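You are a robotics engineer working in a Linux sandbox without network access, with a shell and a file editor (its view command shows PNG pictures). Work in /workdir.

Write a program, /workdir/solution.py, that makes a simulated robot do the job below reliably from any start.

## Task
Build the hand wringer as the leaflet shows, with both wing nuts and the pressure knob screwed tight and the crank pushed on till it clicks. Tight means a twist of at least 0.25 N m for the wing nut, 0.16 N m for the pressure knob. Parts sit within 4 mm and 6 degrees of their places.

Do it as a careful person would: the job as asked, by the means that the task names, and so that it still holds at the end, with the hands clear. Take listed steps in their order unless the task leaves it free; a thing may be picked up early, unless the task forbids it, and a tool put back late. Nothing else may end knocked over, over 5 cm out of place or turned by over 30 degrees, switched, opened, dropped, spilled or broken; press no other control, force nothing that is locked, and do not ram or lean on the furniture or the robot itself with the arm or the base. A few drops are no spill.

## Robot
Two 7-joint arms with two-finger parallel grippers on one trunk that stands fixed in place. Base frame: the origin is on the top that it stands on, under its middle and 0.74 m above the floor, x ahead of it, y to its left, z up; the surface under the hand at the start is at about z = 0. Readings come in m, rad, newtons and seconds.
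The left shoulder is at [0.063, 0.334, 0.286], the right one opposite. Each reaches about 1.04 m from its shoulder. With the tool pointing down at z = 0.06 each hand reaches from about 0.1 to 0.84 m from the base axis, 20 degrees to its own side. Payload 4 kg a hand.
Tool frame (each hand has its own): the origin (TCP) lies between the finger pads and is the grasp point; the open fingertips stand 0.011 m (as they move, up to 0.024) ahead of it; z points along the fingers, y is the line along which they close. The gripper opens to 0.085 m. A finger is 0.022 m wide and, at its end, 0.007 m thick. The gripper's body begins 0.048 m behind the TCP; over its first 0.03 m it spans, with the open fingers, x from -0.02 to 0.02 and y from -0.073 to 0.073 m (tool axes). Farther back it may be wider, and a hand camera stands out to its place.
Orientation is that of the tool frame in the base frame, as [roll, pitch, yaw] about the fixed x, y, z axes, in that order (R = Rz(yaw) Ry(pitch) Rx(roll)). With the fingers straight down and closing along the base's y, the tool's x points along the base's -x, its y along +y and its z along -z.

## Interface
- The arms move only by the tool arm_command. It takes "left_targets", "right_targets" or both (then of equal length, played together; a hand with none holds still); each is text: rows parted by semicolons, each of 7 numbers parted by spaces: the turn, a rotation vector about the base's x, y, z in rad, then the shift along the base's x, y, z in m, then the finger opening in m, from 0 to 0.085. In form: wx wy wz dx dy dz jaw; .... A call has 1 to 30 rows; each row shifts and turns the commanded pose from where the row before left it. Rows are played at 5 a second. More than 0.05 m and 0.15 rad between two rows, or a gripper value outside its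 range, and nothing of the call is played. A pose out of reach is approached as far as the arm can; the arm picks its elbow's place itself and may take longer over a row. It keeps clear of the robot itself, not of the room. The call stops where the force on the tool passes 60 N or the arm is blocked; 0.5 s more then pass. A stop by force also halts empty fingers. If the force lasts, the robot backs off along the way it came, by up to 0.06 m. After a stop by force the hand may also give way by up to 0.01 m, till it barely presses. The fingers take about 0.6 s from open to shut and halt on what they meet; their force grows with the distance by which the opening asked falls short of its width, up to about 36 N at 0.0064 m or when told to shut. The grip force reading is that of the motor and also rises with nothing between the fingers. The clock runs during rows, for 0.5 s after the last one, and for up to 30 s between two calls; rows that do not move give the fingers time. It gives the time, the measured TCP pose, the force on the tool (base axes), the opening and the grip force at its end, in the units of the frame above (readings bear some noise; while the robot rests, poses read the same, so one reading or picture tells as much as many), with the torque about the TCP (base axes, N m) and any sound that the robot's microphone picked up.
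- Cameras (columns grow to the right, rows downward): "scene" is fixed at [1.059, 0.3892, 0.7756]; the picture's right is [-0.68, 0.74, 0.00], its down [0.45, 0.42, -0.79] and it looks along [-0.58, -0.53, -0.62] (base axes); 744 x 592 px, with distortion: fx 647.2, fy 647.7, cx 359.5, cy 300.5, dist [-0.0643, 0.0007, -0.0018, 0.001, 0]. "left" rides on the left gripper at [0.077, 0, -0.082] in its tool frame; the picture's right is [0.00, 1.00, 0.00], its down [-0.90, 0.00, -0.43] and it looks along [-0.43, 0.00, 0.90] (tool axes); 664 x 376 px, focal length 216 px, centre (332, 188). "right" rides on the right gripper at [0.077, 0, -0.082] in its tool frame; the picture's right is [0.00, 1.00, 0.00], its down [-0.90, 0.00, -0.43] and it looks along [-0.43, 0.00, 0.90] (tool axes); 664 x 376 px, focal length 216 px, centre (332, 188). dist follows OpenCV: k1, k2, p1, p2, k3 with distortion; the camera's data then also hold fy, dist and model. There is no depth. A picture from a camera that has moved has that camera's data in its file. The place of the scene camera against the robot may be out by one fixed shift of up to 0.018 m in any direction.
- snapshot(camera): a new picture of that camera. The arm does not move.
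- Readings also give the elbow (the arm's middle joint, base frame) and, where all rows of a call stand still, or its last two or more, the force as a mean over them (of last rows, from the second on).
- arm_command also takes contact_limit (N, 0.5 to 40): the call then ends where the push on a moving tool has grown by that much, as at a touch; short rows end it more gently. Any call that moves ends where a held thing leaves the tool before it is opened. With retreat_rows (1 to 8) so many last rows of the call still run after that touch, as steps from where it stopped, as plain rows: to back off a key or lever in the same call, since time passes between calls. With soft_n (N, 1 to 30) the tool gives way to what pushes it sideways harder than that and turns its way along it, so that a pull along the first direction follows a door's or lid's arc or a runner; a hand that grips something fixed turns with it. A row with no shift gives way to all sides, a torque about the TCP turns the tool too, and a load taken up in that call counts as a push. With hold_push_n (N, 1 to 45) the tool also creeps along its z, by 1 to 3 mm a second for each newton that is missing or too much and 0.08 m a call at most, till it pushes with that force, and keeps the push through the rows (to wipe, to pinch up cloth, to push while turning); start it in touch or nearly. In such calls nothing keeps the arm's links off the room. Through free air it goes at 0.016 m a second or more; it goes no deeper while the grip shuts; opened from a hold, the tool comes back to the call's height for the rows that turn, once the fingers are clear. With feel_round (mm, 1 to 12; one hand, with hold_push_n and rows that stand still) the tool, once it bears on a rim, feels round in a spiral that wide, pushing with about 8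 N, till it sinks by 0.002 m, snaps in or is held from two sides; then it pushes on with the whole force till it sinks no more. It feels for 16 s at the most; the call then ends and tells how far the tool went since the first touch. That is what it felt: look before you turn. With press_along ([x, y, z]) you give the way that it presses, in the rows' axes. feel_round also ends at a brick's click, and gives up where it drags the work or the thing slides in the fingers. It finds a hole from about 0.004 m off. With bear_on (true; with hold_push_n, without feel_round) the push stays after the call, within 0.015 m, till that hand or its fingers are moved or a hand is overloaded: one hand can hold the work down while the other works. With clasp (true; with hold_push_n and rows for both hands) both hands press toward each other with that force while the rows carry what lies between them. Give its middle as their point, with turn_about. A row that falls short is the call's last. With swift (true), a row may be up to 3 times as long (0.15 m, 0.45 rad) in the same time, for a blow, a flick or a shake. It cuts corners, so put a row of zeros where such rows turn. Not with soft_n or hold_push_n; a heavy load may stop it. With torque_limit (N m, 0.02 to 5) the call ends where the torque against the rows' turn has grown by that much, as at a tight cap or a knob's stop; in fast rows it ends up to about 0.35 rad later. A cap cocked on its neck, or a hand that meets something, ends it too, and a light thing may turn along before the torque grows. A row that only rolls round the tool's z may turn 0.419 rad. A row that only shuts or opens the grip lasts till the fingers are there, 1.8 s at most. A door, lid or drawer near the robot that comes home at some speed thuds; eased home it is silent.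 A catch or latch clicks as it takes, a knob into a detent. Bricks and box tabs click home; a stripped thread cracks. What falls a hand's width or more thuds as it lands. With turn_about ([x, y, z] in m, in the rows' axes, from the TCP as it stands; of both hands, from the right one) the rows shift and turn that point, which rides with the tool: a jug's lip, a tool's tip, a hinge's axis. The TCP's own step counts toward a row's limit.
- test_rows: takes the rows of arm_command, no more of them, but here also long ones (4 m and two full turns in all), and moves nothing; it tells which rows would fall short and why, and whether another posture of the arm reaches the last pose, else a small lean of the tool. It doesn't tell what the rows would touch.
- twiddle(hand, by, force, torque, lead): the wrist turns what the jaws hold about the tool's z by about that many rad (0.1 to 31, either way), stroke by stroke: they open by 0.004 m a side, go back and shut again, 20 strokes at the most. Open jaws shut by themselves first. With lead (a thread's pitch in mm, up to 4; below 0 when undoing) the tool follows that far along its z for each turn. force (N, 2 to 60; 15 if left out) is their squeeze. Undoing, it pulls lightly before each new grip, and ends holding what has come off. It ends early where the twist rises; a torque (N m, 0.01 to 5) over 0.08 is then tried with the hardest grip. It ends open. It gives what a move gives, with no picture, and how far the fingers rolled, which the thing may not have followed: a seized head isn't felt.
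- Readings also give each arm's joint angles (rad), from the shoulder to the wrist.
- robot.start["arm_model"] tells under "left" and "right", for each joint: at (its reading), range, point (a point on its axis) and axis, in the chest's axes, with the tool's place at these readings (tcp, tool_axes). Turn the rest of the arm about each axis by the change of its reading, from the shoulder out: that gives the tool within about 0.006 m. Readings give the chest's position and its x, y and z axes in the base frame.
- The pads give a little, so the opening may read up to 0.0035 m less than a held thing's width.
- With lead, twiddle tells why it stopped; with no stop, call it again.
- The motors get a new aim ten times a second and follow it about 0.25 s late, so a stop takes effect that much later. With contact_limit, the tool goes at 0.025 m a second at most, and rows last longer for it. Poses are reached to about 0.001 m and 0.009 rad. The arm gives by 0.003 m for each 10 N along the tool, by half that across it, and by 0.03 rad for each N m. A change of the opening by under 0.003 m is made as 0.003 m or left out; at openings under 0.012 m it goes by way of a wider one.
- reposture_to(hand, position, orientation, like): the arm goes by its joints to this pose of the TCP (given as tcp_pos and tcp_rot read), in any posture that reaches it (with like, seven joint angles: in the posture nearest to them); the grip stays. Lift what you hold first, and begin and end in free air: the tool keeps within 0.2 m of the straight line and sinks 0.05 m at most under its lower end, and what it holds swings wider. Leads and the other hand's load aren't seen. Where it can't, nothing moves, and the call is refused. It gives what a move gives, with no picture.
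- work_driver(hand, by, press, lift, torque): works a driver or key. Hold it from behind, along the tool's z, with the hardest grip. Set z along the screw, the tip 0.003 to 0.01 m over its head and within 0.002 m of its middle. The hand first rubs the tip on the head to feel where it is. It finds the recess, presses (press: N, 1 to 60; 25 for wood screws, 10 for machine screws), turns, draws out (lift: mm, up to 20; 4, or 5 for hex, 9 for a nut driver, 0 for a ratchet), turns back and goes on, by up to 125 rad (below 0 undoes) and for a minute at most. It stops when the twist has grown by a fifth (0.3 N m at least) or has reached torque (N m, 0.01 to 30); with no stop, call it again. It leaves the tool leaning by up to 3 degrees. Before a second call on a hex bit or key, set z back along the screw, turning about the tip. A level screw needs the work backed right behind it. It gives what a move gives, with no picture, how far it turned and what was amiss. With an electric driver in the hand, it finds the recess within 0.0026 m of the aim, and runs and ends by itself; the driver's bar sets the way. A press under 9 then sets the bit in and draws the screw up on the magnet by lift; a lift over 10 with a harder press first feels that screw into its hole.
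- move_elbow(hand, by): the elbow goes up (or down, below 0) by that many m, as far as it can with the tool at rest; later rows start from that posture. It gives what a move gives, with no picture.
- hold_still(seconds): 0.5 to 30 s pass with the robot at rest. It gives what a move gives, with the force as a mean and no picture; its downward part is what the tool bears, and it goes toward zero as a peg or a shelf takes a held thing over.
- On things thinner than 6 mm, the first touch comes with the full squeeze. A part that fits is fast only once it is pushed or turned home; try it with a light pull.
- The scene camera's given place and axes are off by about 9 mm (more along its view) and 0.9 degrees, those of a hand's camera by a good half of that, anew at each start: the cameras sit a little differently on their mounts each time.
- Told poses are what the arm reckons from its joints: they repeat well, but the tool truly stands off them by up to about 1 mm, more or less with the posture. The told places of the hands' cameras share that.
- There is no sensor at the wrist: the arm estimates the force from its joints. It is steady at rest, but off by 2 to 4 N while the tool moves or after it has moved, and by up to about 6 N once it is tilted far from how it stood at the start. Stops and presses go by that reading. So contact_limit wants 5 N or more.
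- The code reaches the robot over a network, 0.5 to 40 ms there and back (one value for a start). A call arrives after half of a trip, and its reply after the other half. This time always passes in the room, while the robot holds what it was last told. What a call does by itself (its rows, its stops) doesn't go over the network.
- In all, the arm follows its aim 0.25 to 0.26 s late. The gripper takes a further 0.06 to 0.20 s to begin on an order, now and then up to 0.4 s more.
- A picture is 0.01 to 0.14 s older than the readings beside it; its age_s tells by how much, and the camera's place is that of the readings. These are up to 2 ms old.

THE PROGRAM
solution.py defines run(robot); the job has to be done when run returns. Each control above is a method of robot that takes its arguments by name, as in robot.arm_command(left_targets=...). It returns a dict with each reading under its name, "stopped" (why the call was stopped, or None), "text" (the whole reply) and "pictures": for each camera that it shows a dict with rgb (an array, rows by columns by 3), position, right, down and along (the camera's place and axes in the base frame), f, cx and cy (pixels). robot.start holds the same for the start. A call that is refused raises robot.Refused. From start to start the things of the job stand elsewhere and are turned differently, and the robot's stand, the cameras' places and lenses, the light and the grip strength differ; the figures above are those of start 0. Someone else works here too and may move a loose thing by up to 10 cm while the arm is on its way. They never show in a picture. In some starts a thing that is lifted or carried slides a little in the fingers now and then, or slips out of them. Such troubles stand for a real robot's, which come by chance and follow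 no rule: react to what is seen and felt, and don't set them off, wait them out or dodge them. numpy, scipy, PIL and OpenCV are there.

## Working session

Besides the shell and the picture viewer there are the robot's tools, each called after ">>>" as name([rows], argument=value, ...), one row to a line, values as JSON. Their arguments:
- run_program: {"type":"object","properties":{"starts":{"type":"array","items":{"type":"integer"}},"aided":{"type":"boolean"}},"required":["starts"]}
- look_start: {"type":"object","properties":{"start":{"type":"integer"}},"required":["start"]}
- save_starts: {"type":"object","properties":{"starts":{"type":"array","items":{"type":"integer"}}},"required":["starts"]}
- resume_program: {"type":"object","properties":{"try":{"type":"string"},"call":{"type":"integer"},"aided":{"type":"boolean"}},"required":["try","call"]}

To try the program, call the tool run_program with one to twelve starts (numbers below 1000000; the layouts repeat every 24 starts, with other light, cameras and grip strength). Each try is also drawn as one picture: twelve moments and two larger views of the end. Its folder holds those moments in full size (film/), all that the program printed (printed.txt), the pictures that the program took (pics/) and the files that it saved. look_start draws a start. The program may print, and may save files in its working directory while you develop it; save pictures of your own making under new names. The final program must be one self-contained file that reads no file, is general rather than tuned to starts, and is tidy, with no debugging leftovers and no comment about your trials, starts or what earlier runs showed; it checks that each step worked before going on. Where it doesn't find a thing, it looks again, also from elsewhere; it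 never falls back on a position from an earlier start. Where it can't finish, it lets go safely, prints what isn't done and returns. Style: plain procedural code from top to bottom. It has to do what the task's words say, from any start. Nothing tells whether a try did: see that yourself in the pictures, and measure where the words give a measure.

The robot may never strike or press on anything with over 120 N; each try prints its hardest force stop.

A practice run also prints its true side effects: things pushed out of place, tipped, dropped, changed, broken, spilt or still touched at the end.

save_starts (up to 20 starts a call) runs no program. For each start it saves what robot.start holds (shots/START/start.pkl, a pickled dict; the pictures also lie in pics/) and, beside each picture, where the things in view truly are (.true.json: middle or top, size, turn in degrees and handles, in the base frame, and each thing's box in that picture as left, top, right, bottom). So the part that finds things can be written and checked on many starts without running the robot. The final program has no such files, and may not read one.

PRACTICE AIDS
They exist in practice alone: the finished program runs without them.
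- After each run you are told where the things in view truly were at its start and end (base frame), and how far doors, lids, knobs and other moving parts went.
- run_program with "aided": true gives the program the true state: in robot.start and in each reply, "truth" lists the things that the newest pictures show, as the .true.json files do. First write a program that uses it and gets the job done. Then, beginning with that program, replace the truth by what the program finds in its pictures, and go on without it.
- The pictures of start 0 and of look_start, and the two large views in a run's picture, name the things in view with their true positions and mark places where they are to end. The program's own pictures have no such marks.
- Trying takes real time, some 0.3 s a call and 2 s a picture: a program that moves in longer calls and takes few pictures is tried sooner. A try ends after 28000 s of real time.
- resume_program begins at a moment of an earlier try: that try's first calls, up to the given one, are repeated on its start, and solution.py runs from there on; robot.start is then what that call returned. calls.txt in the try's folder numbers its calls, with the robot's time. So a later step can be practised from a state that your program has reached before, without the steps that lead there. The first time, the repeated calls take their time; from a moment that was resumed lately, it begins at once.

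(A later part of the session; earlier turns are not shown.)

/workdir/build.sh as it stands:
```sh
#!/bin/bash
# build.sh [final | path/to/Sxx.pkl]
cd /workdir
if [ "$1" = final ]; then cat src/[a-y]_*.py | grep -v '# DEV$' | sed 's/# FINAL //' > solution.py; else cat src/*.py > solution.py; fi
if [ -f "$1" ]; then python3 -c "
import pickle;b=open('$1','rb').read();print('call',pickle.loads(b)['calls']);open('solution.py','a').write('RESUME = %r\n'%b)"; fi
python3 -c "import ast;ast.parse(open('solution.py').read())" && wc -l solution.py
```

```bash
cd /workdir && cat src/d_tumble.py
```

```text
# ---------------------------------------------------------------- finding a part that lies anyhow

def expected_view(picture, things):
    """The depth and the colour that each pixel would have if there were only the hands, these things and the top."""
    size = picture["rgb"].shape[:2]
    rays = np.dstack([*np.indices(size)[::-1], np.ones(size)]) @ np.linalg.inv(picture["lens"]).T
    depths, colours = np.full(size, 9, np.float32), np.full(size, "wood", "U8")
    for shape, T in picture["hands"] + models(things):
        C = inv(T) @ camera(picture)
        for faces, corners, colour in zip(shape["planes"], shape["corners"], shape["colours"]):
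            mask, points = np.zeros(size, np.uint8), apply(inv(C), corners)
            if points[:, 2].max() > 0.01:
                fill(mask, pixels(picture, points), 1)
            where = np.nonzero(mask)
            rate = rays[where] @ (faces[:, :3] @ C[:3, :3]).T
            depth = np.where(rate < 0, (faces[:, :3] @ C[:3, 3] + faces[:, 3]) / -rate.clip(None, -1e-9), 0).max(1)
            nearer = depth < depths[where]
            where = where[0][nearer], where[1][nearer]
            depths[where], colours[where] = depth[nearer], colour
    return depths, colours


def evidence(kind, picture, things):
    """For each pixel, the depth of what is known there, and how much its tone speaks for each piece of a part."""
    depths, colours = expected_view(picture, things)
    odds = colour_odds(picture["tones"])
    theirs = sum(odds[colour] * (cv2.dilate(np.float32(colours == colour), np.ones((3, 3)))
                                 + 0.1 * (colour not in SHAPES[kind]["colours"])) for colour in odds)
    ours = np.array([odds[colour] for colour in SHAPES[kind]["colours"]])
    gains = (ours - theirs) / (ours + theirs + 1) * (colours != "paper")
    return depths, np.pad((gains + gains.max(0))[:, 1:-1, 1:-1] / 2, ((0, 0), (1, 1), (1, 1)))


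def gains_at(picture, depths, gains, points, pieces):
    """The evidence at points, given in the camera's frame, for these pieces; it is nil where they would be hidden."""
    spots = np.rint(pixels(picture, points)).astype(int)
    index = np.ravel_multi_index((spots[..., 1], spots[..., 0]), depths.shape, "clip")
    return gains.take(index + pieces * depths.size) * (points[..., 2] < depths.take(index) + 0.002)


@functools.cache
def skin(kind):
    """Points spread evenly over a part's surface, about its middle; their outward directions and their pieces; many
    directions, and which of the points show from each of them."""
    shape, chance = SHAPES[kind], np.random.default_rng(0)
    hulls = [ConvexHull(corners) for corners in shape["corners"]]
    triangles = np.vstack([hull.points[hull.simplices] for hull in hulls])
    areas = np.linalg.norm(np.cross(*(triangles[:, k] - triangles[:, 0] for k in (1, 2))), axis=1)
    picks = chance.choice(len(areas), 3000, p=areas / areas.sum())
    points = np.einsum("nk,nkj->nj", chance.dirichlet((1, 1, 1), len(picks)), triangles[picks])
    normals = np.vstack([hull.equations[:, :3] for hull in hulls])[picks]
    pieces = np.repeat(np.arange(len(hulls)), [len(hull.simplices) for hull in hulls])[picks]
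    gaps, kept = np.array([depth_in(shape, point[None], 0.1) for point in points + 0.0002 * normals]) * 1e6, []
    for _ in range(240):
        kept.append(gaps.argmax())
        gaps = np.minimum(gaps, np.linalg.norm(points - points[kept[-1]], axis=1))
    sides = unit(chance.normal(size=(600, 3)))
    shows = np.array([~hidden(shape, points[kept], shape["middle"] + 0.4 * side) for side in sides])
    return points[kept] - shape["middle"], normals[kept], pieces[kept], sides, shows


def covered(kind, views, turns, middles, count=240):
    """The evidence that a part would cover at each of these poses, and how much of it would show."""
    points, normals, pieces, sides, shows = skin(kind)
    gained, shown = 0, 0
    for picture, C, depths, gains in views:
        axes, places = (C[:3, :3] @ turns.as_matrix()).transpose(0, 2, 1), apply(C, middles)
        local = points[:count] @ axes + places[:, None]
        area = (-np.einsum("ijk,ijk->ij", local, normals[:count] @ axes)).clip(0) / local[..., 2].clip(0.1) ** 3
        area *= shows[(np.einsum("ijk,ik->ij", axes, places) @ sides.T).argmin(1), :count]
        gain = gains_at(picture, depths, gains, local, pieces[:count])
        gained, shown = gained + np.mean(area * gain, 1), shown + np.mean(area * (gain != 0), 1)
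    return gained, shown


def likely_poses(kind, views, middle, reach):
    """A few different poses within reach of middle at which a part covers the most evidence, the best first."""
    shape, points, chance = SHAPES[kind], skin(kind)[0], np.random.default_rng(0)
    levers = np.linalg.norm(np.cross(points[:, None], np.eye(3)), axis=2).max(0)
    spots = chance.uniform((-reach, -reach, 0), (reach, reach, 0.22), (int(4e6 * reach), 3)) + middle * (1, 1, 0)
    by_frame = np.all(np.abs(apply(inv(all_of("frame")[0]["at"]), spots)[:, :2]) < (0.12, 0.24), 1)
    outside = beyond_top(spots)
    spots = spots[(outside < max(0.15, outside.min() + 0.1)) & (by_frame | (spots[:, 2] < 0.07))]
    merits = np.max([sum(gains_at(p, depths, gains, apply(C, spots), piece) for p, C, depths, gains in views)
                     for piece in np.unique(shape["colours"], return_index=True)[1]], 0)
    turns = Rotation.from_quat(chance.normal(size=(12000, 4)))
    middles = chance.choice(spots[merits >= merits.max() - 0.5 * abs(merits.max())], len(turns))
    middles -= turns.apply(chance.choice(points, len(turns)))
    for count, step in zip(np.geomspace(800, 60, 30).astype(int), np.geomspace(0.008, 0.0007, 30)):
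        scores = covered(kind, views, turns, middles, min(24000 // count, 240))[0].reshape(8, -1)
        best = scores.argmax(0) * scores.shape[1] + np.arange(scores.shape[1])
        best = np.tile(best[scores.max(0).argsort()[::-1][:count]], 8)
        noise = chance.normal(0, step, (len(best), 6)) * (np.arange(len(best)) >= count)[:, None]
        turns, middles = turns[best] * Rotation.from_rotvec(noise[:, 3:] / levers), middles[best] + 0.6 * noise[:, :3]
    poses = []
    for place, axes in zip(middles[:count], turns.as_matrix()):
        T = pose(place, axes) @ pose(-shape["middle"])
        if len(poses) < 8 and all(np.abs(apply(T - other @ likeness, shape["box"])).max() > 0.006
                                  for other in poses for likeness in likenesses(kind)):
            poses.append(T)
    flips = [about(shape["middle"] + points.mean(0), turn(axis, 180)) for axis in (X, Y, Z)]
    return poses + [T @ flip for T in poses[:2] for flip in flips]


def way_out(thing):
    """The place of a part that lies among other things, with a straight way on which it comes free of them."""
    shape, things, axes = SHAPES[thing["kind"]], loose_things([thing]), all_of("frame")[0]["at"][:3, :3]
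    for way in unit(np.array([Z, Z + X, Z - X, Z + Y, Z - Y, Z + 4 * X, Z - 4 * X]) @ axes.T):
        for rise in np.arange(0.01, 0.2, 0.01):
            T = pose(rise * way) @ thing["at"]
            if not is_clear(shape, T, -0.002, things):
                break
            if rise > 0.035 and is_clear(shape, T, 0.008, things):
                return place_at(thing["at"], rise, way)
    return place_at(thing["at"])


def locate(thing, pictures, reach):
    """Seeks a part within reach of where it was, flat or on or against other things; tells whether it was found."""
    kind, shape, things, before = thing["kind"], SHAPES[thing["kind"]], loose_things([thing]), dict(thing)
    flat = refind(thing, pictures, reach)
    if not pictures or flat and thing["score"] > 0.95 * min(thing["usual"], 1.8):
        return flat
    views = [(picture, inv(camera(picture)), *evidence(kind, picture, things)) for picture in pictures]
    spread = np.array([0.003] * 3 + [min(0.003 / shape["radius"], 0.15)] * 3)
    found = [fit_pose(kind, thing["at"], pictures, things, spread / 20, (2, 1.5))] if flat else []
    starts = [thing["at"], *thing.get("bound for", []), *likely_poses(kind, views, middle_of(before), reach)]
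    if reach > 0.1 and shape["radius"] < 0.06:
        likeliest = sweep(kind, pictures, middle_of(before), reach, screens(thing), 1)[0]
        starts += likely_poses(kind, views, apply(likeliest, shape["middle"]), 0.035)
    found += [fit_pose(kind, T, pictures, things, spread, (4, 3, 2, 2, 1.5)) for T in starts]
    poses, merits = (np.array(values) for values in zip(*found))
    middles = poses[:, :3] @ np.r_[shape["middle"], 1]
    gained, shown = covered(kind, views, Rotation.from_matrix(poses[:, :3, :3]), middles)
    cover = gained / (shown[gained.argmax()] + 1e-9) * (kind != "feed board")
    merits += np.where(merits > 0.48, cover.clip(0.12), cover)
    merits += 0.06 * (poses[:, 2, 2] * before["at"][2, 2] - 1) * (shape["radius"] > 0.06 and "roller" not in kind)
    merits -= [0.15 * (lowest(shape, T) < -0.003 or not is_clear(shape, T, -0.003, things)
                       or lowest(shape, T) > 0.005 and is_clear(shape, T, 0.005, things)) for T in poses]
    bearers = [other for other in things if other["kind"] not in ("mast", "column")]
    merits -= [lowest(shape, T) > 0.03 and is_clear(shape, T, 0.015, bearers) for T in poses]
    merits[0] += 0.12 * (flat and lowest(shape, poses[0]) < 0.012)
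    for i in merits.argsort()[::-1][:5]: log("    tumbled", i, apply(poses[i], shape["middle"]), poses[i][2, :3], "%.0f" % heading_of(poses[i][:3, 0]), "share %.2f cover %.2f merit %.2f" % (found[i][1], cover[i], merits[i]))  # DEV
    log("located", kind, "flat", flat, "best", merits.argmax(), "%.2f" % merits.max(), "first %.2f" % merits[0])  # DEV
    if merits.max() < (0.35 if kind == "feed board" else 0.6) or flat and merits.argmax() == 0:
        return flat
    thing.update(at=poses[merits.argmax()], lost=False)
    if kind in ("feed board", "washer") and thing["at"][2, 2] < 0:
        thing["at"] = thing["at"] @ about(shape["middle"], turn(Y, 180))
    thing["place"] = way_out(thing)
    return True
```

```bash
cd /workdir && ./build.sh final && python3 lint.py solution.py; grep -n "DROPS\|# DEV\|truth\|open(" solution.py; md5sum solution.py; cp solution.py v/final_0910.py; cp -r src v/src_0910
```

```text
2445 solution.py
2445 lines; over 120: 0 over 130: 0
LEFTOVER 619 # Means and spreads of log(red / green), log(blue / green) and log(green), each less that of the wooden top.
LEFTOVER 638     red, green, blue = cv2.split(np.log(rgb + 10))
53dcf277d38b96621471b0c424ceca9c  solution.py
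```

>>> run_program(starts=[180,181,182,183,184,185,186,187,188,189,190,191])

```text
start 180: the program ran to its end; ended at 1706 s after 803 calls; force stops 0; side effects: none; picture: runs/045_start180/film.png
truly, at the start (base frame, m): drip pan middle [0.353, 0.215, 0.011], turned 17.0 degrees; lower bearing middle [0.21, -0.333, 0.013], turned -37.0 degrees; upper bearing middle [0.547, -0.43, 0.013], turned -131.0 degrees; lower bearing middle [0.454, -0.409, 0.013], turned 48.0 degrees; upper bearing middle [0.583, -0.539, 0.013], turned -106.0 degrees; lower roller middle [0.387, -0.542, 0.026], turned 90.0 degrees; upper roller middle [0.404, -0.622, 0.026], turned 90.0 degrees; leaf spring middle [0.433, 0.05, 0.01], turned 170.0 degrees; top bar middle [0.341, -0.754, 0.01], turned -20.0 degrees; wringer washer middle [0.513, -0.273, 0.017], turned 69.0 degrees; wringer washer middle [0.532, -0.223, 0.017], turned 69.0 degrees; feed board middle [0.337, -0.051, 0.006], turned -167.0 degrees; wing nut middle [0.506, -0.361, 0.011], turned -78.0 degrees; wing nut middle [0.443, -0.214, 0.011], turned 82.0 degrees; pressure knob middle [0.428, -0.066, 0.017], turned 104.0 degrees; wringer crank middle [0.528, -0.058, 0.012], turned 180.0 degrees
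truly, at the end (base frame, m): drip pan middle [0.325, -0.289, 0.027], turned 90.0 degrees; lower bearing middle [0.326, -0.178, 0.069], turned 90.0 degrees; upper bearing middle [0.325, -0.402, 0.127], turned -90.0 degrees; lower bearing middle [0.325, -0.403, 0.069], turned 90.0 degrees; upper bearing middle [0.325, -0.178, 0.127], turned -90.0 degrees; lower roller middle [0.325, -0.275, 0.078], turned 0.0 degrees; upper roller middle [0.324, -0.29, 0.118], turned 180.0 degrees; leaf spring middle [0.326, -0.291, 0.149], turned -90.0 degrees; top bar middle [0.325, -0.29, 0.175], turned -90.0 degrees; wringer washer middle [0.306, -0.178, 0.178], turned -68.0 degrees; feed board middle [0.381, -0.29, 0.086], turned -90.0 degrees; wing nut middle [0.344, -0.402, 0.19], turned 65.0 degrees; wing nut middle [0.306, -0.178, 0.19], turned 110.0 degrees; pressure knob middle [0.325, -0.29, 0.185], turned -62.0 degrees; wringer crank middle [0.325, -0.11, 0.052], turned -1.0 degrees; roller rest middle [0.404, -0.583, 0.008], turned 90.0 degrees
The wringer is built.

start 181: the program ran to its end; ended at 1934 s after 866 calls; force stops 0; side effects: none; picture: runs/045_start181/film.png
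truly, at the start (base frame, m): drip pan middle [0.385, 0.155, 0.011], turned -169.0 degrees; lower bearing middle [0.446, -0.46, 0.013], turned 104.0 degrees; upper bearing middle [0.528, -0.535, 0.013], turned -6.0 degrees; lower bearing middle [0.295, -0.459, 0.013], turned -114.0 degrees; upper bearing middle [0.528, -0.434, 0.013], turned -101.0 degrees; lower roller middle [0.344, -0.567, 0.026], turned 99.0 degrees; upper roller middle [0.374, -0.643, 0.026], turned 99.0 degrees; leaf spring middle [0.203, -0.108, 0.01], turned -176.0 degrees; top bar middle [0.404, -0.772, 0.01], turned 13.0 degrees; wringer washer middle [0.478, -0.268, 0.017], turned 82.0 degrees; wringer washer middle [0.486, -0.215, 0.017], turned 82.0 degrees; feed board middle [0.233, 0.008, 0.006], turned 172.0 degrees; wing nut middle [0.484, -0.347, 0.011], turned -145.0 degrees; wing nut middle [0.427, -0.052, 0.011], turned -133.0 degrees; pressure knob middle [0.241, 0.094, 0.017], turned -106.0 degrees; wringer crank middle [0.443, 0.04, 0.012], turned 167.0 degrees
truly, at the end (base frame, m): drip pan middle [0.325, -0.289, 0.027], turned -91.0 degrees; lower bearing middle [0.325, -0.403, 0.069], turned 90.0 degrees; upper bearing middle [0.325, -0.179, 0.127], turned 90.0 degrees; lower bearing middle [0.326, -0.179, 0.069], turned -90.0 degrees; upper bearing middle [0.325, -0.403, 0.127], turned -90.0 degrees; lower roller middle [0.325, -0.275, 0.078], turned 0.0 degrees; upper roller middle [0.324, -0.292, 0.118], turned 180.0 degrees; leaf spring middle [0.326, -0.29, 0.149], turned -90.0 degrees; top bar middle [0.325, -0.29, 0.175], turned 90.0 degrees; wringer washer middle [0.306, -0.178, 0.178], turned -67.0 degrees; wringer washer middle [0.344, -0.402, 0.178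], turned -37.0 degrees; feed board middle [0.381, -0.291, 0.086], turned -90.0 degrees; wing nut middle [0.344, -0.402, 0.19], turned -116.0 degrees; wing nut middle [0.306, -0.178, 0.19], turned -75.0 degrees; pressure knob middle [0.325, -0.29, 0.185], turned -21.0 degrees; wringer crank middle [0.326, -0.11, 0.052], turned 0.0 degrees
Trying again: the drip pan slipped out of the fingers.
Trying again: the upper bearing slipped out of the fingers.
The wringer is built.

start 182: the program ran to its end; ended at 91 s after 38 calls; force stops 0; side effects: none; picture: runs/045_start182/film.png
truly, at the start (base frame, m): drip pan middle [0.264, 0.207, 0.011], turned 6.0 degrees; lower bearing middle [0.314, -0.059, 0.013], turned 84.0 degrees; upper bearing middle [0.523, -0.32, 0.013], turned -172.0 degrees; lower bearing middle [0.489, 0.018, 0.013], turned -90.0 degrees; upper bearing middle [0.408, -0.398, 0.013], turned 129.0 degrees; lower roller middle [0.361, -0.488, 0.026], turned 89.0 degrees; upper roller middle [0.377, -0.569, 0.026], turned 89.0 degrees; leaf spring middle [0.345, 0.104, 0.01], turned -178.0 degrees; top bar middle [0.347, -0.695, 0.01], turned -4.0 degrees; wringer washer middle [0.508, -0.245, 0.017], turned 96.0 degrees; wringer washer middle [0.502, -0.191, 0.017], turned 96.0 degrees; feed board middle [0.258, 0.031, 0.006], turned -173.0 degrees; wing nut middle [0.427, -0.14, 0.011], turned 86.0 degrees; wing nut middle [0.408, -0.045, 0.011], turned -125.0 degrees; pressure knob middle [0.205, -0.017, 0.017], turned 126.0 degrees; wringer crank middle [0.406, -0.269, 0.012], turned 112.0 degrees
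truly, at the end (base frame, m): drip pan middle [0.264, 0.207, 0.011], turned 6.0 degrees; lower bearing middle [0.314, -0.059, 0.013], turned 84.0 degrees; upper bearing middle [0.523, -0.32, 0.013], turned -172.0 degrees; lower bearing middle [0.489, 0.018, 0.013], turned -90.0 degrees; upper bearing middle [0.408, -0.398, 0.013], turned 129.0 degrees; lower roller middle [0.361, -0.488, 0.026], turned 89.0 degrees; upper roller middle [0.377, -0.569, 0.026], turned 89.0 degrees; leaf spring middle [0.345, 0.104, 0.01], turned -178.0 degrees; top bar middle [0.347, -0.695, 0.01], turned -4.0 degrees; wringer washer middle [0.508, -0.245, 0.017], turned 96.0 degrees; wringer washer middle [0.502, -0.191, 0.017], turned 96.0 degrees; feed board middle [0.258, 0.031, 0.006], turned -173.0 degrees; wing nut middle [0.427, -0.14, 0.011], turned 86.0 degrees; wing nut middle [0.408, -0.045, 0.011], turned -125.0 degrees; pressure knob middle [0.205, -0.017, 0.017], turned 126.0 degrees; wringer crank middle [0.406, -0.269, 0.012], turned 112.0 degrees
Stopped: the left camera couldn't be calibrated. Not done: drip pan, lower bearing, lower bearing, lower roller, upper roller, upper bearing, upper bearing, leaf spring, top bar, washer, washer, wing nut, wing nut, pressure knob, feed board, crank.

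start 183: the program ran to its end; ended at 1988 s after 902 calls; force stops 0; side effects: none; picture: runs/045_start183/film.png
truly, at the start (base frame, m): drip pan middle [0.438, 0.212, 0.011], turned -99.0 degrees; lower bearing middle [0.545, -0.574, 0.013], turned -58.0 degrees; upper bearing middle [0.552, -0.434, 0.013], turned -73.0 degrees; lower bearing middle [0.199, -0.4, 0.013], turned -79.0 degrees; upper bearing middle [0.462, -0.388, 0.013], turned 159.0 degrees; lower roller middle [0.334, -0.541, 0.026], turned 80.0 degrees; upper roller middle [0.337, -0.623, 0.026], turned 80.0 degrees; leaf spring middle [0.353, 0.04, 0.01], turned 180.0 degrees; top bar middle [0.418, -0.775, 0.01], turned 26.0 degrees; wringer washer middle [0.558, -0.294, 0.017], turned 92.0 degrees; wringer washer middle [0.557, -0.24, 0.017], turned 92.0 degrees; feed board middle [0.402, -0.035, 0.006], turned -177.0 degrees; wing nut middle [0.391, -0.447, 0.011], turned -131.0 degrees; wing nut middle [0.231, -0.08, 0.011], turned -42.0 degrees; pressure knob middle [0.42, -0.04, 0.028], turned 156.0 degrees; wringer crank middle [0.422, -0.159, 0.034], turned 101.0 degrees
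truly, at the end (base frame, m): drip pan middle [0.325, -0.29, 0.027], turned 90.0 degrees; lower bearing middle [0.324, -0.179, 0.069], turned -90.0 degrees; upper bearing middle [0.325, -0.178, 0.127], turned -90.0 degrees; lower bearing middle [0.325, -0.402, 0.069], turned -90.0 degrees; upper bearing middle [0.325, -0.402, 0.127], turned -90.0 degrees; lower roller middle [0.326, -0.275, 0.078], turned -180.0 degrees; upper roller middle [0.326, -0.292, 0.118], turned 0.0 degrees; leaf spring middle [0.324, -0.29, 0.149], turned 90.0 degrees; top bar middle [0.325, -0.289, 0.175], turned -90.0 degrees; wringer washer middle [0.344, -0.402, 0.178], turned -37.0 degrees; wringer washer middle [0.306, -0.178, 0.178], turned -67.0 degrees; feed board middle [0.381, -0.29, 0.086], turned 90.0 degrees; wing nut middle [0.306, -0.178, 0.19], turned 113.0 degrees; wing nut middle [0.344, -0.402, 0.19], turned -105.0 degrees; pressure knob middle [0.325, -0.289, 0.185], turned -62.0 degrees; wringer crank middle [0.323, -0.11, 0.052], turned -180.0 degrees
Trying again: the crank slipped out of the fingers.
The wringer is built.

start 184: the program ran to its end; ended at 2012 s after 901 calls; force stops 0; side effects: none; picture: runs/045_start184/film.png
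truly, at the start (base frame, m): drip pan middle [0.27, 0.117, 0.011], turned 179.0 degrees; lower bearing middle [0.408, -0.39, 0.013], turned 154.0 degrees; upper bearing middle [0.197, -0.45, 0.013], turned 175.0 degrees; lower bearing middle [0.398, -0.322, 0.013], turned -5.0 degrees; upper bearing middle [0.469, -0.334, 0.013], turned 169.0 degrees; lower roller middle [0.289, -0.535, 0.026], turned 79.0 degrees; upper roller middle [0.291, -0.617, 0.026], turned 79.0 degrees; leaf spring middle [0.278, 0.054, 0.01], turned 179.0 degrees; top bar middle [0.353, -0.8, 0.01], turned -137.0 degrees; wringer washer middle [0.461, -0.251, 0.017], turned 86.0 degrees; wringer washer middle [0.465, -0.197, 0.017], turned 86.0 degrees; feed board middle [0.261, -0.033, 0.006], turned 165.0 degrees; wing nut middle [0.193, -0.124, 0.011], turned -8.0 degrees; wing nut middle [0.473, 0.032, 0.011], turned -99.0 degrees; pressure knob middle [0.448, -0.098, 0.016], turned 98.0 degrees; wringer crank middle [0.391, 0.218, 0.012], turned 174.0 degrees
truly, at the end (base frame, m): drip pan middle [0.275, -0.29, 0.027], turned 90.0 degrees; lower bearing middle [0.276, -0.179, 0.069], turned 90.0 degrees; upper bearing middle [0.275, -0.179, 0.127], turned -90.0 degrees; lower bearing middle [0.275, -0.403, 0.069], turned -90.0 degrees; upper bearing middle [0.275, -0.402, 0.127], turned -90.0 degrees; lower roller middle [0.275, -0.275, 0.078], turned 0.0 degrees; upper roller middle [0.274, -0.292, 0.118], turned -180.0 degrees; leaf spring middle [0.276, -0.291, 0.149], turned -90.0 degrees; top bar middle [0.275, -0.29, 0.175], turned 90.0 degrees; wringer washer middle [0.294, -0.402, 0.178], turned -58.0 degrees; wringer washer middle [0.256, -0.178, 0.178], turned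 86.0 degrees; feed board middle [0.332, -0.29, 0.086], turned 90.0 degrees; wing nut middle [0.294, -0.402, 0.19], turned -114.0 degrees; wing nut middle [0.256, -0.178, 0.19], turned 133.0 degrees; pressure knob middle [0.275, -0.29, 0.185], turned -44.0 degrees; wringer crank middle [0.274, -0.11, 0.052], turned -180.0 degrees
Trying again: the lower roller slipped out of the fingers.
Trying again: the top bar slipped out of the fingers.
The wringer is built.

start 185: the program ran to its end; ended at 2061 s after 921 calls; force stops 0; side effects: none; picture: runs/045_start185/film.png
truly, at the start (base frame, m): drip pan middle [0.166, 0.283, 0.011], turned -137.0 degrees; lower bearing middle [0.491, -0.243, 0.013], turned 46.0 degrees; upper bearing middle [0.568, -0.11, 0.013], turned 7.0 degrees; lower bearing middle [0.605, -0.056, 0.013], turned -174.0 degrees; upper bearing middle [0.56, -0.013, 0.013], turned 104.0 degrees; lower roller middle [0.582, -0.259, 0.026], turned 135.0 degrees; upper roller middle [0.651, -0.303, 0.026], turned 135.0 degrees; leaf spring middle [0.206, 0.2, 0.01], turned -134.0 degrees; top bar middle [0.787, -0.366, 0.01], turned -163.0 degrees; wringer washer middle [0.501, 0.04, 0.017], turned 138.0 degrees; wringer washer middle [0.461, 0.076, 0.017], turned 138.0 degrees; feed board middle [0.214, 0.017, 0.006], turned 43.0 degrees; wing nut middle [0.408, -0.007, 0.011], turned -176.0 degrees; wing nut middle [0.27, 0.175, 0.011], turned 19.0 degrees; pressure knob middle [0.24, 0.14, 0.017], turned 76.0 degrees; wringer crank middle [0.349, 0.221, 0.012], turned -97.0 degrees
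truly, at the end (base frame, m): drip pan middle [0.364, -0.118, 0.027], turned 135.0 degrees; lower bearing middle [0.286, -0.038, 0.069], turned 135.0 degrees; upper bearing middle [0.286, -0.038, 0.127], turned 135.0 degrees; lower bearing middle [0.444, -0.196, 0.069], turned -45.0 degrees; upper bearing middle [0.444, -0.196, 0.127], turned 135.0 degrees; lower roller middle [0.353, -0.106, 0.078], turned 45.0 degrees; upper roller middle [0.365, -0.119, 0.118], turned -135.0 degrees; leaf spring middle [0.366, -0.116, 0.149], turned -45.0 degrees; top bar middle [0.365, -0.118, 0.175], turned 135.0 degrees; wringer washer middle [0.457, -0.183, 0.178], turned -7.0 degrees; feed board middle [0.403, -0.077, 0.086], turned 135.0 degrees; wing nut middle [0.457, -0.182, 0.19], turned 104.0 degrees; wing nut middle [0.272, -0.051, 0.19], turned 144.0 degrees; pressure knob middle [0.365, -0.118, 0.185], turned -158.0 degrees; wringer crank middle [0.237, 0.011, 0.052], turned 45.0 degrees; leaflet middle [0.366, -0.542, 0.133], turned 133.0 degrees
Trying again: the upper roller slipped out of the fingers.
Trying again: the top bar slipped out of the fingers.
Trying again: the wing nut slipped out of the fingers.
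The wringer is built.

start 186: the program ran to its end; ended at 1754 s after 802 calls; force stops 0; side effects: none; picture: runs/045_start186/film.png
truly, at the start (base frame, m): drip pan middle [0.408, 0.188, 0.011], turned 139.0 degrees; lower bearing middle [0.442, -0.475, 0.013], turned -135.0 degrees; upper bearing middle [0.543, -0.444, 0.013], turned 60.0 degrees; lower bearing middle [0.235, -0.483, 0.013], turned -81.0 degrees; upper bearing middle [0.443, -0.247, 0.013], turned -83.0 degrees; lower roller middle [0.35, -0.556, 0.026], turned 96.0 degrees; upper roller middle [0.375, -0.634, 0.026], turned 96.0 degrees; leaf spring middle [0.468, 0.061, 0.01], turned -176.0 degrees; top bar middle [0.431, -0.782, 0.01], turned 3.0 degrees; wringer washer middle [0.52, -0.368, 0.017], turned 77.0 degrees; wringer washer middle [0.532, -0.316, 0.017], turned 77.0 degrees; feed board middle [0.338, -0.028, 0.006], turned -175.0 degrees; wing nut middle [0.561, -0.174, 0.011], turned -128.0 degrees; wing nut middle [0.192, -0.16, 0.011], turned -2.0 degrees; pressure knob middle [0.363, -0.015, 0.028], turned -152.0 degrees; wringer crank middle [0.548, -0.036, 0.012], turned -109.0 degrees
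truly, at the end (base frame, m): drip pan middle [0.325, -0.291, 0.027], turned -90.0 degrees; lower bearing middle [0.326, -0.179, 0.069], turned -90.0 degrees; upper bearing middle [0.325, -0.179, 0.127], turned -90.0 degrees; lower bearing middle [0.325, -0.403, 0.069], turned -90.0 degrees; upper bearing middle [0.325, -0.403, 0.127], turned 90.0 degrees; lower roller middle [0.325, -0.275, 0.078], turned 0.0 degrees; upper roller middle [0.324, -0.292, 0.118], turned -180.0 degrees; leaf spring middle [0.326, -0.291, 0.149], turned -90.0 degrees; top bar middle [0.325, -0.291, 0.175], turned -90.0 degrees; wringer washer middle [0.344, -0.402, 0.178], turned -37.0 degrees; wringer washer middle [0.305, -0.178, 0.178], turned -65.0 degrees; feed board middle [0.381, -0.29, 0.086], turned -90.0 degrees; wing nut middle [0.306, -0.178, 0.19], turned 120.0 degrees; wing nut middle [0.344, -0.402, 0.19], turned -111.0 degrees; pressure knob middle [0.325, -0.291, 0.185], turned -61.0 degrees; wringer crank middle [0.325, -0.11, 0.052], turned -180.0 degrees
The wringer is built.

start 187: the program ran to its end; ended at 1756 s after 822 calls; force stops 0; side effects: none; picture: runs/045_start187/film.png
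truly, at the start (base frame, m): drip pan middle [0.124, 0.208, 0.011], turned 52.0 degrees; lower bearing middle [0.694, -0.138, 0.013], turned 117.0 degrees; upper bearing middle [0.485, -0.052, 0.013], turned 39.0 degrees; lower bearing middle [0.602, -0.054, 0.013], turned 51.0 degrees; upper bearing middle [0.272, 0.024, 0.013], turned -82.0 degrees; lower roller middle [0.569, -0.307, 0.026], turned 131.0 degrees; upper roller middle [0.634, -0.356, 0.026], turned 131.0 degrees; leaf spring middle [0.168, 0.107, 0.01], turned -130.0 degrees; top bar middle [0.768, -0.465, 0.01], turned -132.0 degrees; wringer washer middle [0.523, 0.014, 0.017], turned 126.0 degrees; wringer washer middle [0.491, 0.058, 0.017], turned 126.0 degrees; feed board middle [0.197, 0.05, 0.006], turned -136.0 degrees; wing nut middle [0.213, -0.028, 0.011], turned -167.0 degrees; wing nut middle [0.432, -0.019, 0.011], turned 110.0 degrees; pressure knob middle [0.584, 0.027, 0.017], turned 111.0 degrees; wringer crank middle [0.359, 0.23, 0.012], turned -153.0 degrees
truly, at the end (base frame, m): drip pan middle [0.4, -0.152, 0.027], turned 135.0 degrees; lower bearing middle [0.321, -0.073, 0.069], turned 135.0 degrees; upper bearing middle [0.479, -0.231, 0.127], turned -45.0 degrees; lower bearing middle [0.479, -0.232, 0.069], turned -45.0 degrees; upper bearing middle [0.321, -0.073, 0.127], turned 135.0 degrees; lower roller middle [0.389, -0.142, 0.078], turned 45.0 degrees; upper roller middle [0.4, -0.153, 0.118], turned -135.0 degrees; leaf spring middle [0.401, -0.152, 0.149], turned 135.0 degrees; top bar middle [0.399, -0.151, 0.175], turned 135.0 degrees; wringer washer middle [0.492, -0.217, 0.178], turned -24.0 degrees; wringer washer middle [0.307, -0.086, 0.178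], turned 7.0 degrees; feed board middle [0.439, -0.113, 0.086], turned 135.0 degrees; wing nut middle [0.307, -0.086, 0.19], turned 137.0 degrees; wing nut middle [0.492, -0.218, 0.19], turned -79.0 degrees; pressure knob middle [0.399, -0.151, 0.185], turned -30.0 degrees; wringer crank middle [0.272, -0.025, 0.052], turned -134.0 degrees
The wringer is built.

start 188: the program ran to its end; ended at 1834 s after 828 calls; force stops 0; side effects: none; picture: runs/045_start188/film.png
truly, at the start (base frame, m): drip pan middle [0.406, 0.192, 0.011], turned -19.0 degrees; lower bearing middle [0.634, -0.33, 0.013], turned 98.0 degrees; upper bearing middle [0.56, -0.523, 0.013], turned -163.0 degrees; lower bearing middle [0.497, -0.304, 0.013], turned -114.0 degrees; upper bearing middle [0.508, -0.237, 0.013], turned -106.0 degrees; lower roller middle [0.367, -0.431, 0.026], turned 88.0 degrees; upper roller middle [0.381, -0.511, 0.026], turned 88.0 degrees; leaf spring middle [0.238, 0.098, 0.01], turned -88.0 degrees; top bar middle [0.367, -0.745, 0.01], turned 121.0 degrees; wringer washer middle [0.586, -0.228, 0.017], turned 85.0 degrees; wringer washer middle [0.59, -0.174, 0.017], turned 85.0 degrees; feed board middle [0.414, 0.044, 0.006], turned -156.0 degrees; wing nut middle [0.508, -0.143, 0.011], turned -163.0 degrees; wing nut middle [0.45, -0.066, 0.011], turned 80.0 degrees; pressure knob middle [0.601, -0.036, 0.025], turned 138.0 degrees; wringer crank middle [0.572, -0.341, 0.012], turned -93.0 degrees
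truly, at the end (base frame, m): drip pan middle [0.375, -0.238, 0.027], turned 90.0 degrees; lower bearing middle [0.376, -0.129, 0.069], turned 90.0 degrees; upper bearing middle [0.375, -0.129, 0.127], turned 90.0 degrees; lower bearing middle [0.376, -0.353, 0.069], turned 90.0 degrees; upper bearing middle [0.375, -0.353, 0.126], turned -90.0 degrees; lower roller middle [0.375, -0.225, 0.078], turned 0.0 degrees; upper roller middle [0.374, -0.242, 0.118], turned -180.0 degrees; leaf spring middle [0.376, -0.242, 0.149], turned -90.0 degrees; top bar middle [0.375, -0.24, 0.175], turned -90.0 degrees; wringer washer middle [0.394, -0.352, 0.178], turned -45.0 degrees; wringer washer middle [0.356, -0.128, 0.178], turned -80.0 degrees; feed board middle [0.43, -0.24, 0.086], turned -90.0 degrees; wing nut middle [0.394, -0.352, 0.19], turned -101.0 degrees; wing nut middle [0.356, -0.128, 0.19], turned 122.0 degrees; pressure knob middle [0.375, -0.24, 0.185], turned 109.0 degrees; wringer crank middle [0.375, -0.06, 0.052], turned -4.0 degrees
The wringer is built.

start 189: the program ran to its end; ended at 1845 s after 856 calls; force stops 0; side effects: none; picture: runs/045_start189/film.png
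truly, at the start (base frame, m): drip pan middle [0.171, 0.233, 0.011], turned -108.0 degrees; lower bearing middle [0.43, -0.364, 0.013], turned 142.0 degrees; upper bearing middle [0.467, -0.108, 0.013], turned -131.0 degrees; lower bearing middle [0.321, 0.027, 0.013], turned 138.0 degrees; upper bearing middle [0.558, -0.191, 0.013], turned 75.0 degrees; lower roller middle [0.598, -0.296, 0.026], turned 137.0 degrees; upper roller middle [0.668, -0.338, 0.026], turned 137.0 degrees; leaf spring middle [0.163, 0.085, 0.01], turned -135.0 degrees; top bar middle [0.698, -0.447, 0.01], turned -143.0 degrees; wringer washer middle [0.464, 0.01, 0.017], turned 128.0 degrees; wringer washer middle [0.431, 0.053, 0.017], turned 128.0 degrees; feed board middle [0.198, 0.028, 0.006], turned -135.0 degrees; wing nut middle [0.246, -0.043, 0.011], turned -145.0 degrees; wing nut middle [0.543, -0.123, 0.011], turned 6.0 degrees; pressure knob middle [0.291, -0.023, 0.017], turned 146.0 degrees; wringer crank middle [0.308, 0.171, 0.012], turned -85.0 degrees
truly, at the end (base frame, m): drip pan middle [0.364, -0.187, 0.027], turned -45.0 degrees; lower bearing middle [0.286, -0.108, 0.069], turned 135.0 degrees; upper bearing middle [0.444, -0.267, 0.127], turned 135.0 degrees; lower bearing middle [0.444, -0.267, 0.069], turned -45.0 degrees; upper bearing middle [0.285, -0.108, 0.127], turned 135.0 degrees; lower roller middle [0.353, -0.177, 0.078], turned 45.0 degrees; upper roller middle [0.365, -0.189, 0.118], turned -135.0 degrees; leaf spring middle [0.365, -0.187, 0.149], turned -45.0 degrees; top bar middle [0.365, -0.188, 0.175], turned 135.0 degrees; wringer washer middle [0.457, -0.254, 0.178], turned -39.0 degrees; wringer washer middle [0.272, -0.122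, 0.178], turned -155.0 degrees; feed board middle [0.403, -0.148, 0.086], turned -45.0 degrees; wing nut middle [0.457, -0.253, 0.19], turned -83.0 degrees; wing nut middle [0.272, -0.122, 0.19], turned 135.0 degrees; pressure knob middle [0.365, -0.188, 0.185], turned -84.0 degrees; wringer crank middle [0.237, -0.06, 0.052], turned 45.0 degrees
The wringer is built.

start 190: the program ran to its end; ended at 1746 s after 858 calls; force stops 0; side effects: none; picture: runs/045_start190/film.png
truly, at the start (base frame, m): drip pan middle [0.32, 0.187, 0.011], turned 1.0 degrees; lower bearing middle [0.313, -0.19, 0.013], turned 97.0 degrees; upper bearing middle [0.255, -0.423, 0.013], turned -63.0 degrees; lower bearing middle [0.347, -0.304, 0.013], turned 136.0 degrees; upper bearing middle [0.322, -0.364, 0.013], turned -76.0 degrees; lower roller middle [0.243, -0.489, 0.026], turned 90.0 degrees; upper roller middle [0.26, -0.569, 0.026], turned 90.0 degrees; leaf spring middle [0.225, 0.095, 0.01], turned -180.0 degrees; top bar middle [0.256, -0.693, 0.01], turned -157.0 degrees; wringer washer middle [0.404, -0.19, 0.017], turned 91.0 degrees; wringer washer middle [0.403, -0.136, 0.017], turned 91.0 degrees; feed board middle [0.212, 0.031, 0.006], turned 177.0 degrees; wing nut middle [0.317, -0.11, 0.011], turned -37.0 degrees; wing nut middle [0.108, -0.047, 0.011], turned 154.0 degrees; pressure knob middle [0.276, 0.037, 0.028], turned 48.0 degrees; wringer crank middle [0.096, 0.163, 0.012], turned -156.0 degrees
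truly, at the end (base frame, m): drip pan middle [0.175, -0.24, 0.027], turned 90.0 degrees; lower bearing middle [0.176, -0.129, 0.069], turned 90.0 degrees; upper bearing middle [0.175, -0.129, 0.127], turned -90.0 degrees; lower bearing middle [0.175, -0.353, 0.069], turned 90.0 degrees; upper bearing middle [0.175, -0.353, 0.127], turned -90.0 degrees; lower roller middle [0.175, -0.225, 0.078], turned 0.0 degrees; upper roller middle [0.174, -0.242, 0.118], turned -180.0 degrees; leaf spring middle [0.176, -0.24, 0.149], turned -90.0 degrees; top bar middle [0.175, -0.24, 0.175], turned 90.0 degrees; wringer washer middle [0.194, -0.352, 0.178], turned 115.0 degrees; wringer washer middle [0.156, -0.128, 0.178], turned 2.0 degrees; feed board middle [0.231, -0.24, 0.086], turned 90.0 degrees; wing nut middle [0.156, -0.128, 0.19], turned 148.0 degrees; wing nut middle [0.194, -0.352, 0.19], turned -97.0 degrees; pressure knob middle [0.175, -0.24, 0.185], turned -30.0 degrees; wringer crank middle [0.176, -0.06, 0.052], turned 0.0 degrees
The wringer is built.

start 191: the program ran to its end; ended at 1743 s after 807 calls; force stops 0; side effects: none; picture: runs/045_start191/film.png
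truly, at the start (base frame, m): drip pan middle [0.385, 0.152, 0.011], turned 2.0 degrees; lower bearing middle [0.361, -0.376, 0.013], turned -3.0 degrees; upper bearing middle [0.479, -0.38, 0.013], turned -15.0 degrees; lower bearing middle [0.34, -0.284, 0.013], turned -42.0 degrees; upper bearing middle [0.436, -0.464, 0.013], turned 113.0 degrees; lower roller middle [0.205, -0.535, 0.026], turned 101.0 degrees; upper roller middle [0.237, -0.61, 0.026], turned 101.0 degrees; leaf spring middle [0.335, 0.039, 0.01], turned 176.0 degrees; top bar middle [0.307, -0.777, 0.01], turned -2.0 degrees; wringer washer middle [0.452, -0.275, 0.017], turned 105.0 degrees; wringer washer middle [0.439, -0.222, 0.017], turned 105.0 degrees; feed board middle [0.26, -0.02, 0.006], turned -180.0 degrees; wing nut middle [0.068, -0.163, 0.011], turned -82.0 degrees; wing nut middle [0.443, -0.087, 0.011], turned -167.0 degrees; pressure knob middle [0.316, -0.093, 0.017], turned -109.0 degrees; wringer crank middle [0.187, 0.113, 0.012], turned -179.0 degrees
truly, at the end (base frame, m): drip pan middle [0.225, -0.289, 0.027], turned 90.0 degrees; lower bearing middle [0.226, -0.179, 0.069], turned -90.0 degrees; upper bearing middle [0.225, -0.179, 0.127], turned -90.0 degrees; lower bearing middle [0.225, -0.403, 0.069], turned -90.0 degrees; upper bearing middle [0.225, -0.402, 0.126], turned 90.0 degrees; lower roller middle [0.225, -0.275, 0.078], turned 0.0 degrees; upper roller middle [0.224, -0.292, 0.118], turned 180.0 degrees; leaf spring middle [0.226, -0.292, 0.149], turned 90.0 degrees; top bar middle [0.225, -0.29, 0.175], turned -90.0 degrees; wringer washer middle [0.244, -0.401, 0.178], turned 127.0 degrees; wringer washer middle [0.207, -0.177, 0.178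], turned 89.0 degrees; feed board middle [0.282, -0.29, 0.086], turned 90.0 degrees; wing nut middle [0.206, -0.178, 0.19], turned 1.0 degrees; wing nut middle [0.244, -0.402, 0.19], turned -113.0 degrees; pressure knob middle [0.225, -0.29, 0.185], turned -89.0 degrees; wringer crank middle [0.226, -0.11, 0.052], turned 0.0 degrees
The wringer is built.
```

```bash
cd /workdir && md5sum solution.py && ls runs/045_start182 runs/045_start182/pics | head -60 && cut -c1-170 runs/045_start182/calls.txt | head -50
```

```text
53dcf277d38b96621471b0c424ceca9c  solution.py
runs/045_start182:
calls.txt
film
film.png
pics
printed.txt
solution.py

runs/045_start182/pics:
000_left.json
000_left.png
000_right.json
000_right.png
000_scene.json
000_scene.png
008_right.json
008_right.png
010_right.json
010_right.png
013_right.json
013_right.png
016_right.json
016_right.png
019_right.json
019_right.png
021_right.json
021_right.png
024_right.json
024_right.png
026_right.json
026_right.png
028_right.json
028_right.png
031_right.json
031_right.png
040_left.json
040_left.png
042_left.json
042_left.png
045_left.json
045_left.png
047_left.json
047_left.png
1 5.4 s reposture_to
2 10.7 s reposture_to
3 13.3 s reposture_to
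4 15.8 s reposture_to
5 15.8 s snapshot
6 18.2 s reposture_to
7 18.2 s snapshot
8 22.2 s reposture_to
9 22.2 s snapshot
10 29.0 s reposture_to
11 29.0 s snapshot
12 34.3 s reposture_to
13 34.3 s snapshot
14 38.2 s reposture_to
15 38.2 s snapshot
16 42.2 s reposture_to
17 42.2 s snapshot
18 44.3 s reposture_to
19 44.4 s snapshot
20 46.3 s reposture_to
21 46.3 s snapshot
22 48.7 s reposture_to
23 48.7 s snapshot
24 54.0 s reposture_to
25 59.2 s reposture_to
26 61.6 s reposture_to
27 64.1 s reposture_to
28 66.4 s reposture_to
29 66.4 s snapshot
30 70.3 s reposture_to
31 70.3 s snapshot
32 76.2 s reposture_to
33 76.2 s snapshot
34 80.9 s reposture_to
35 80.9 s snapshot
36 84.9 s reposture_to
37 88.0 s reposture_to
38 91.3 s reposture_to
```

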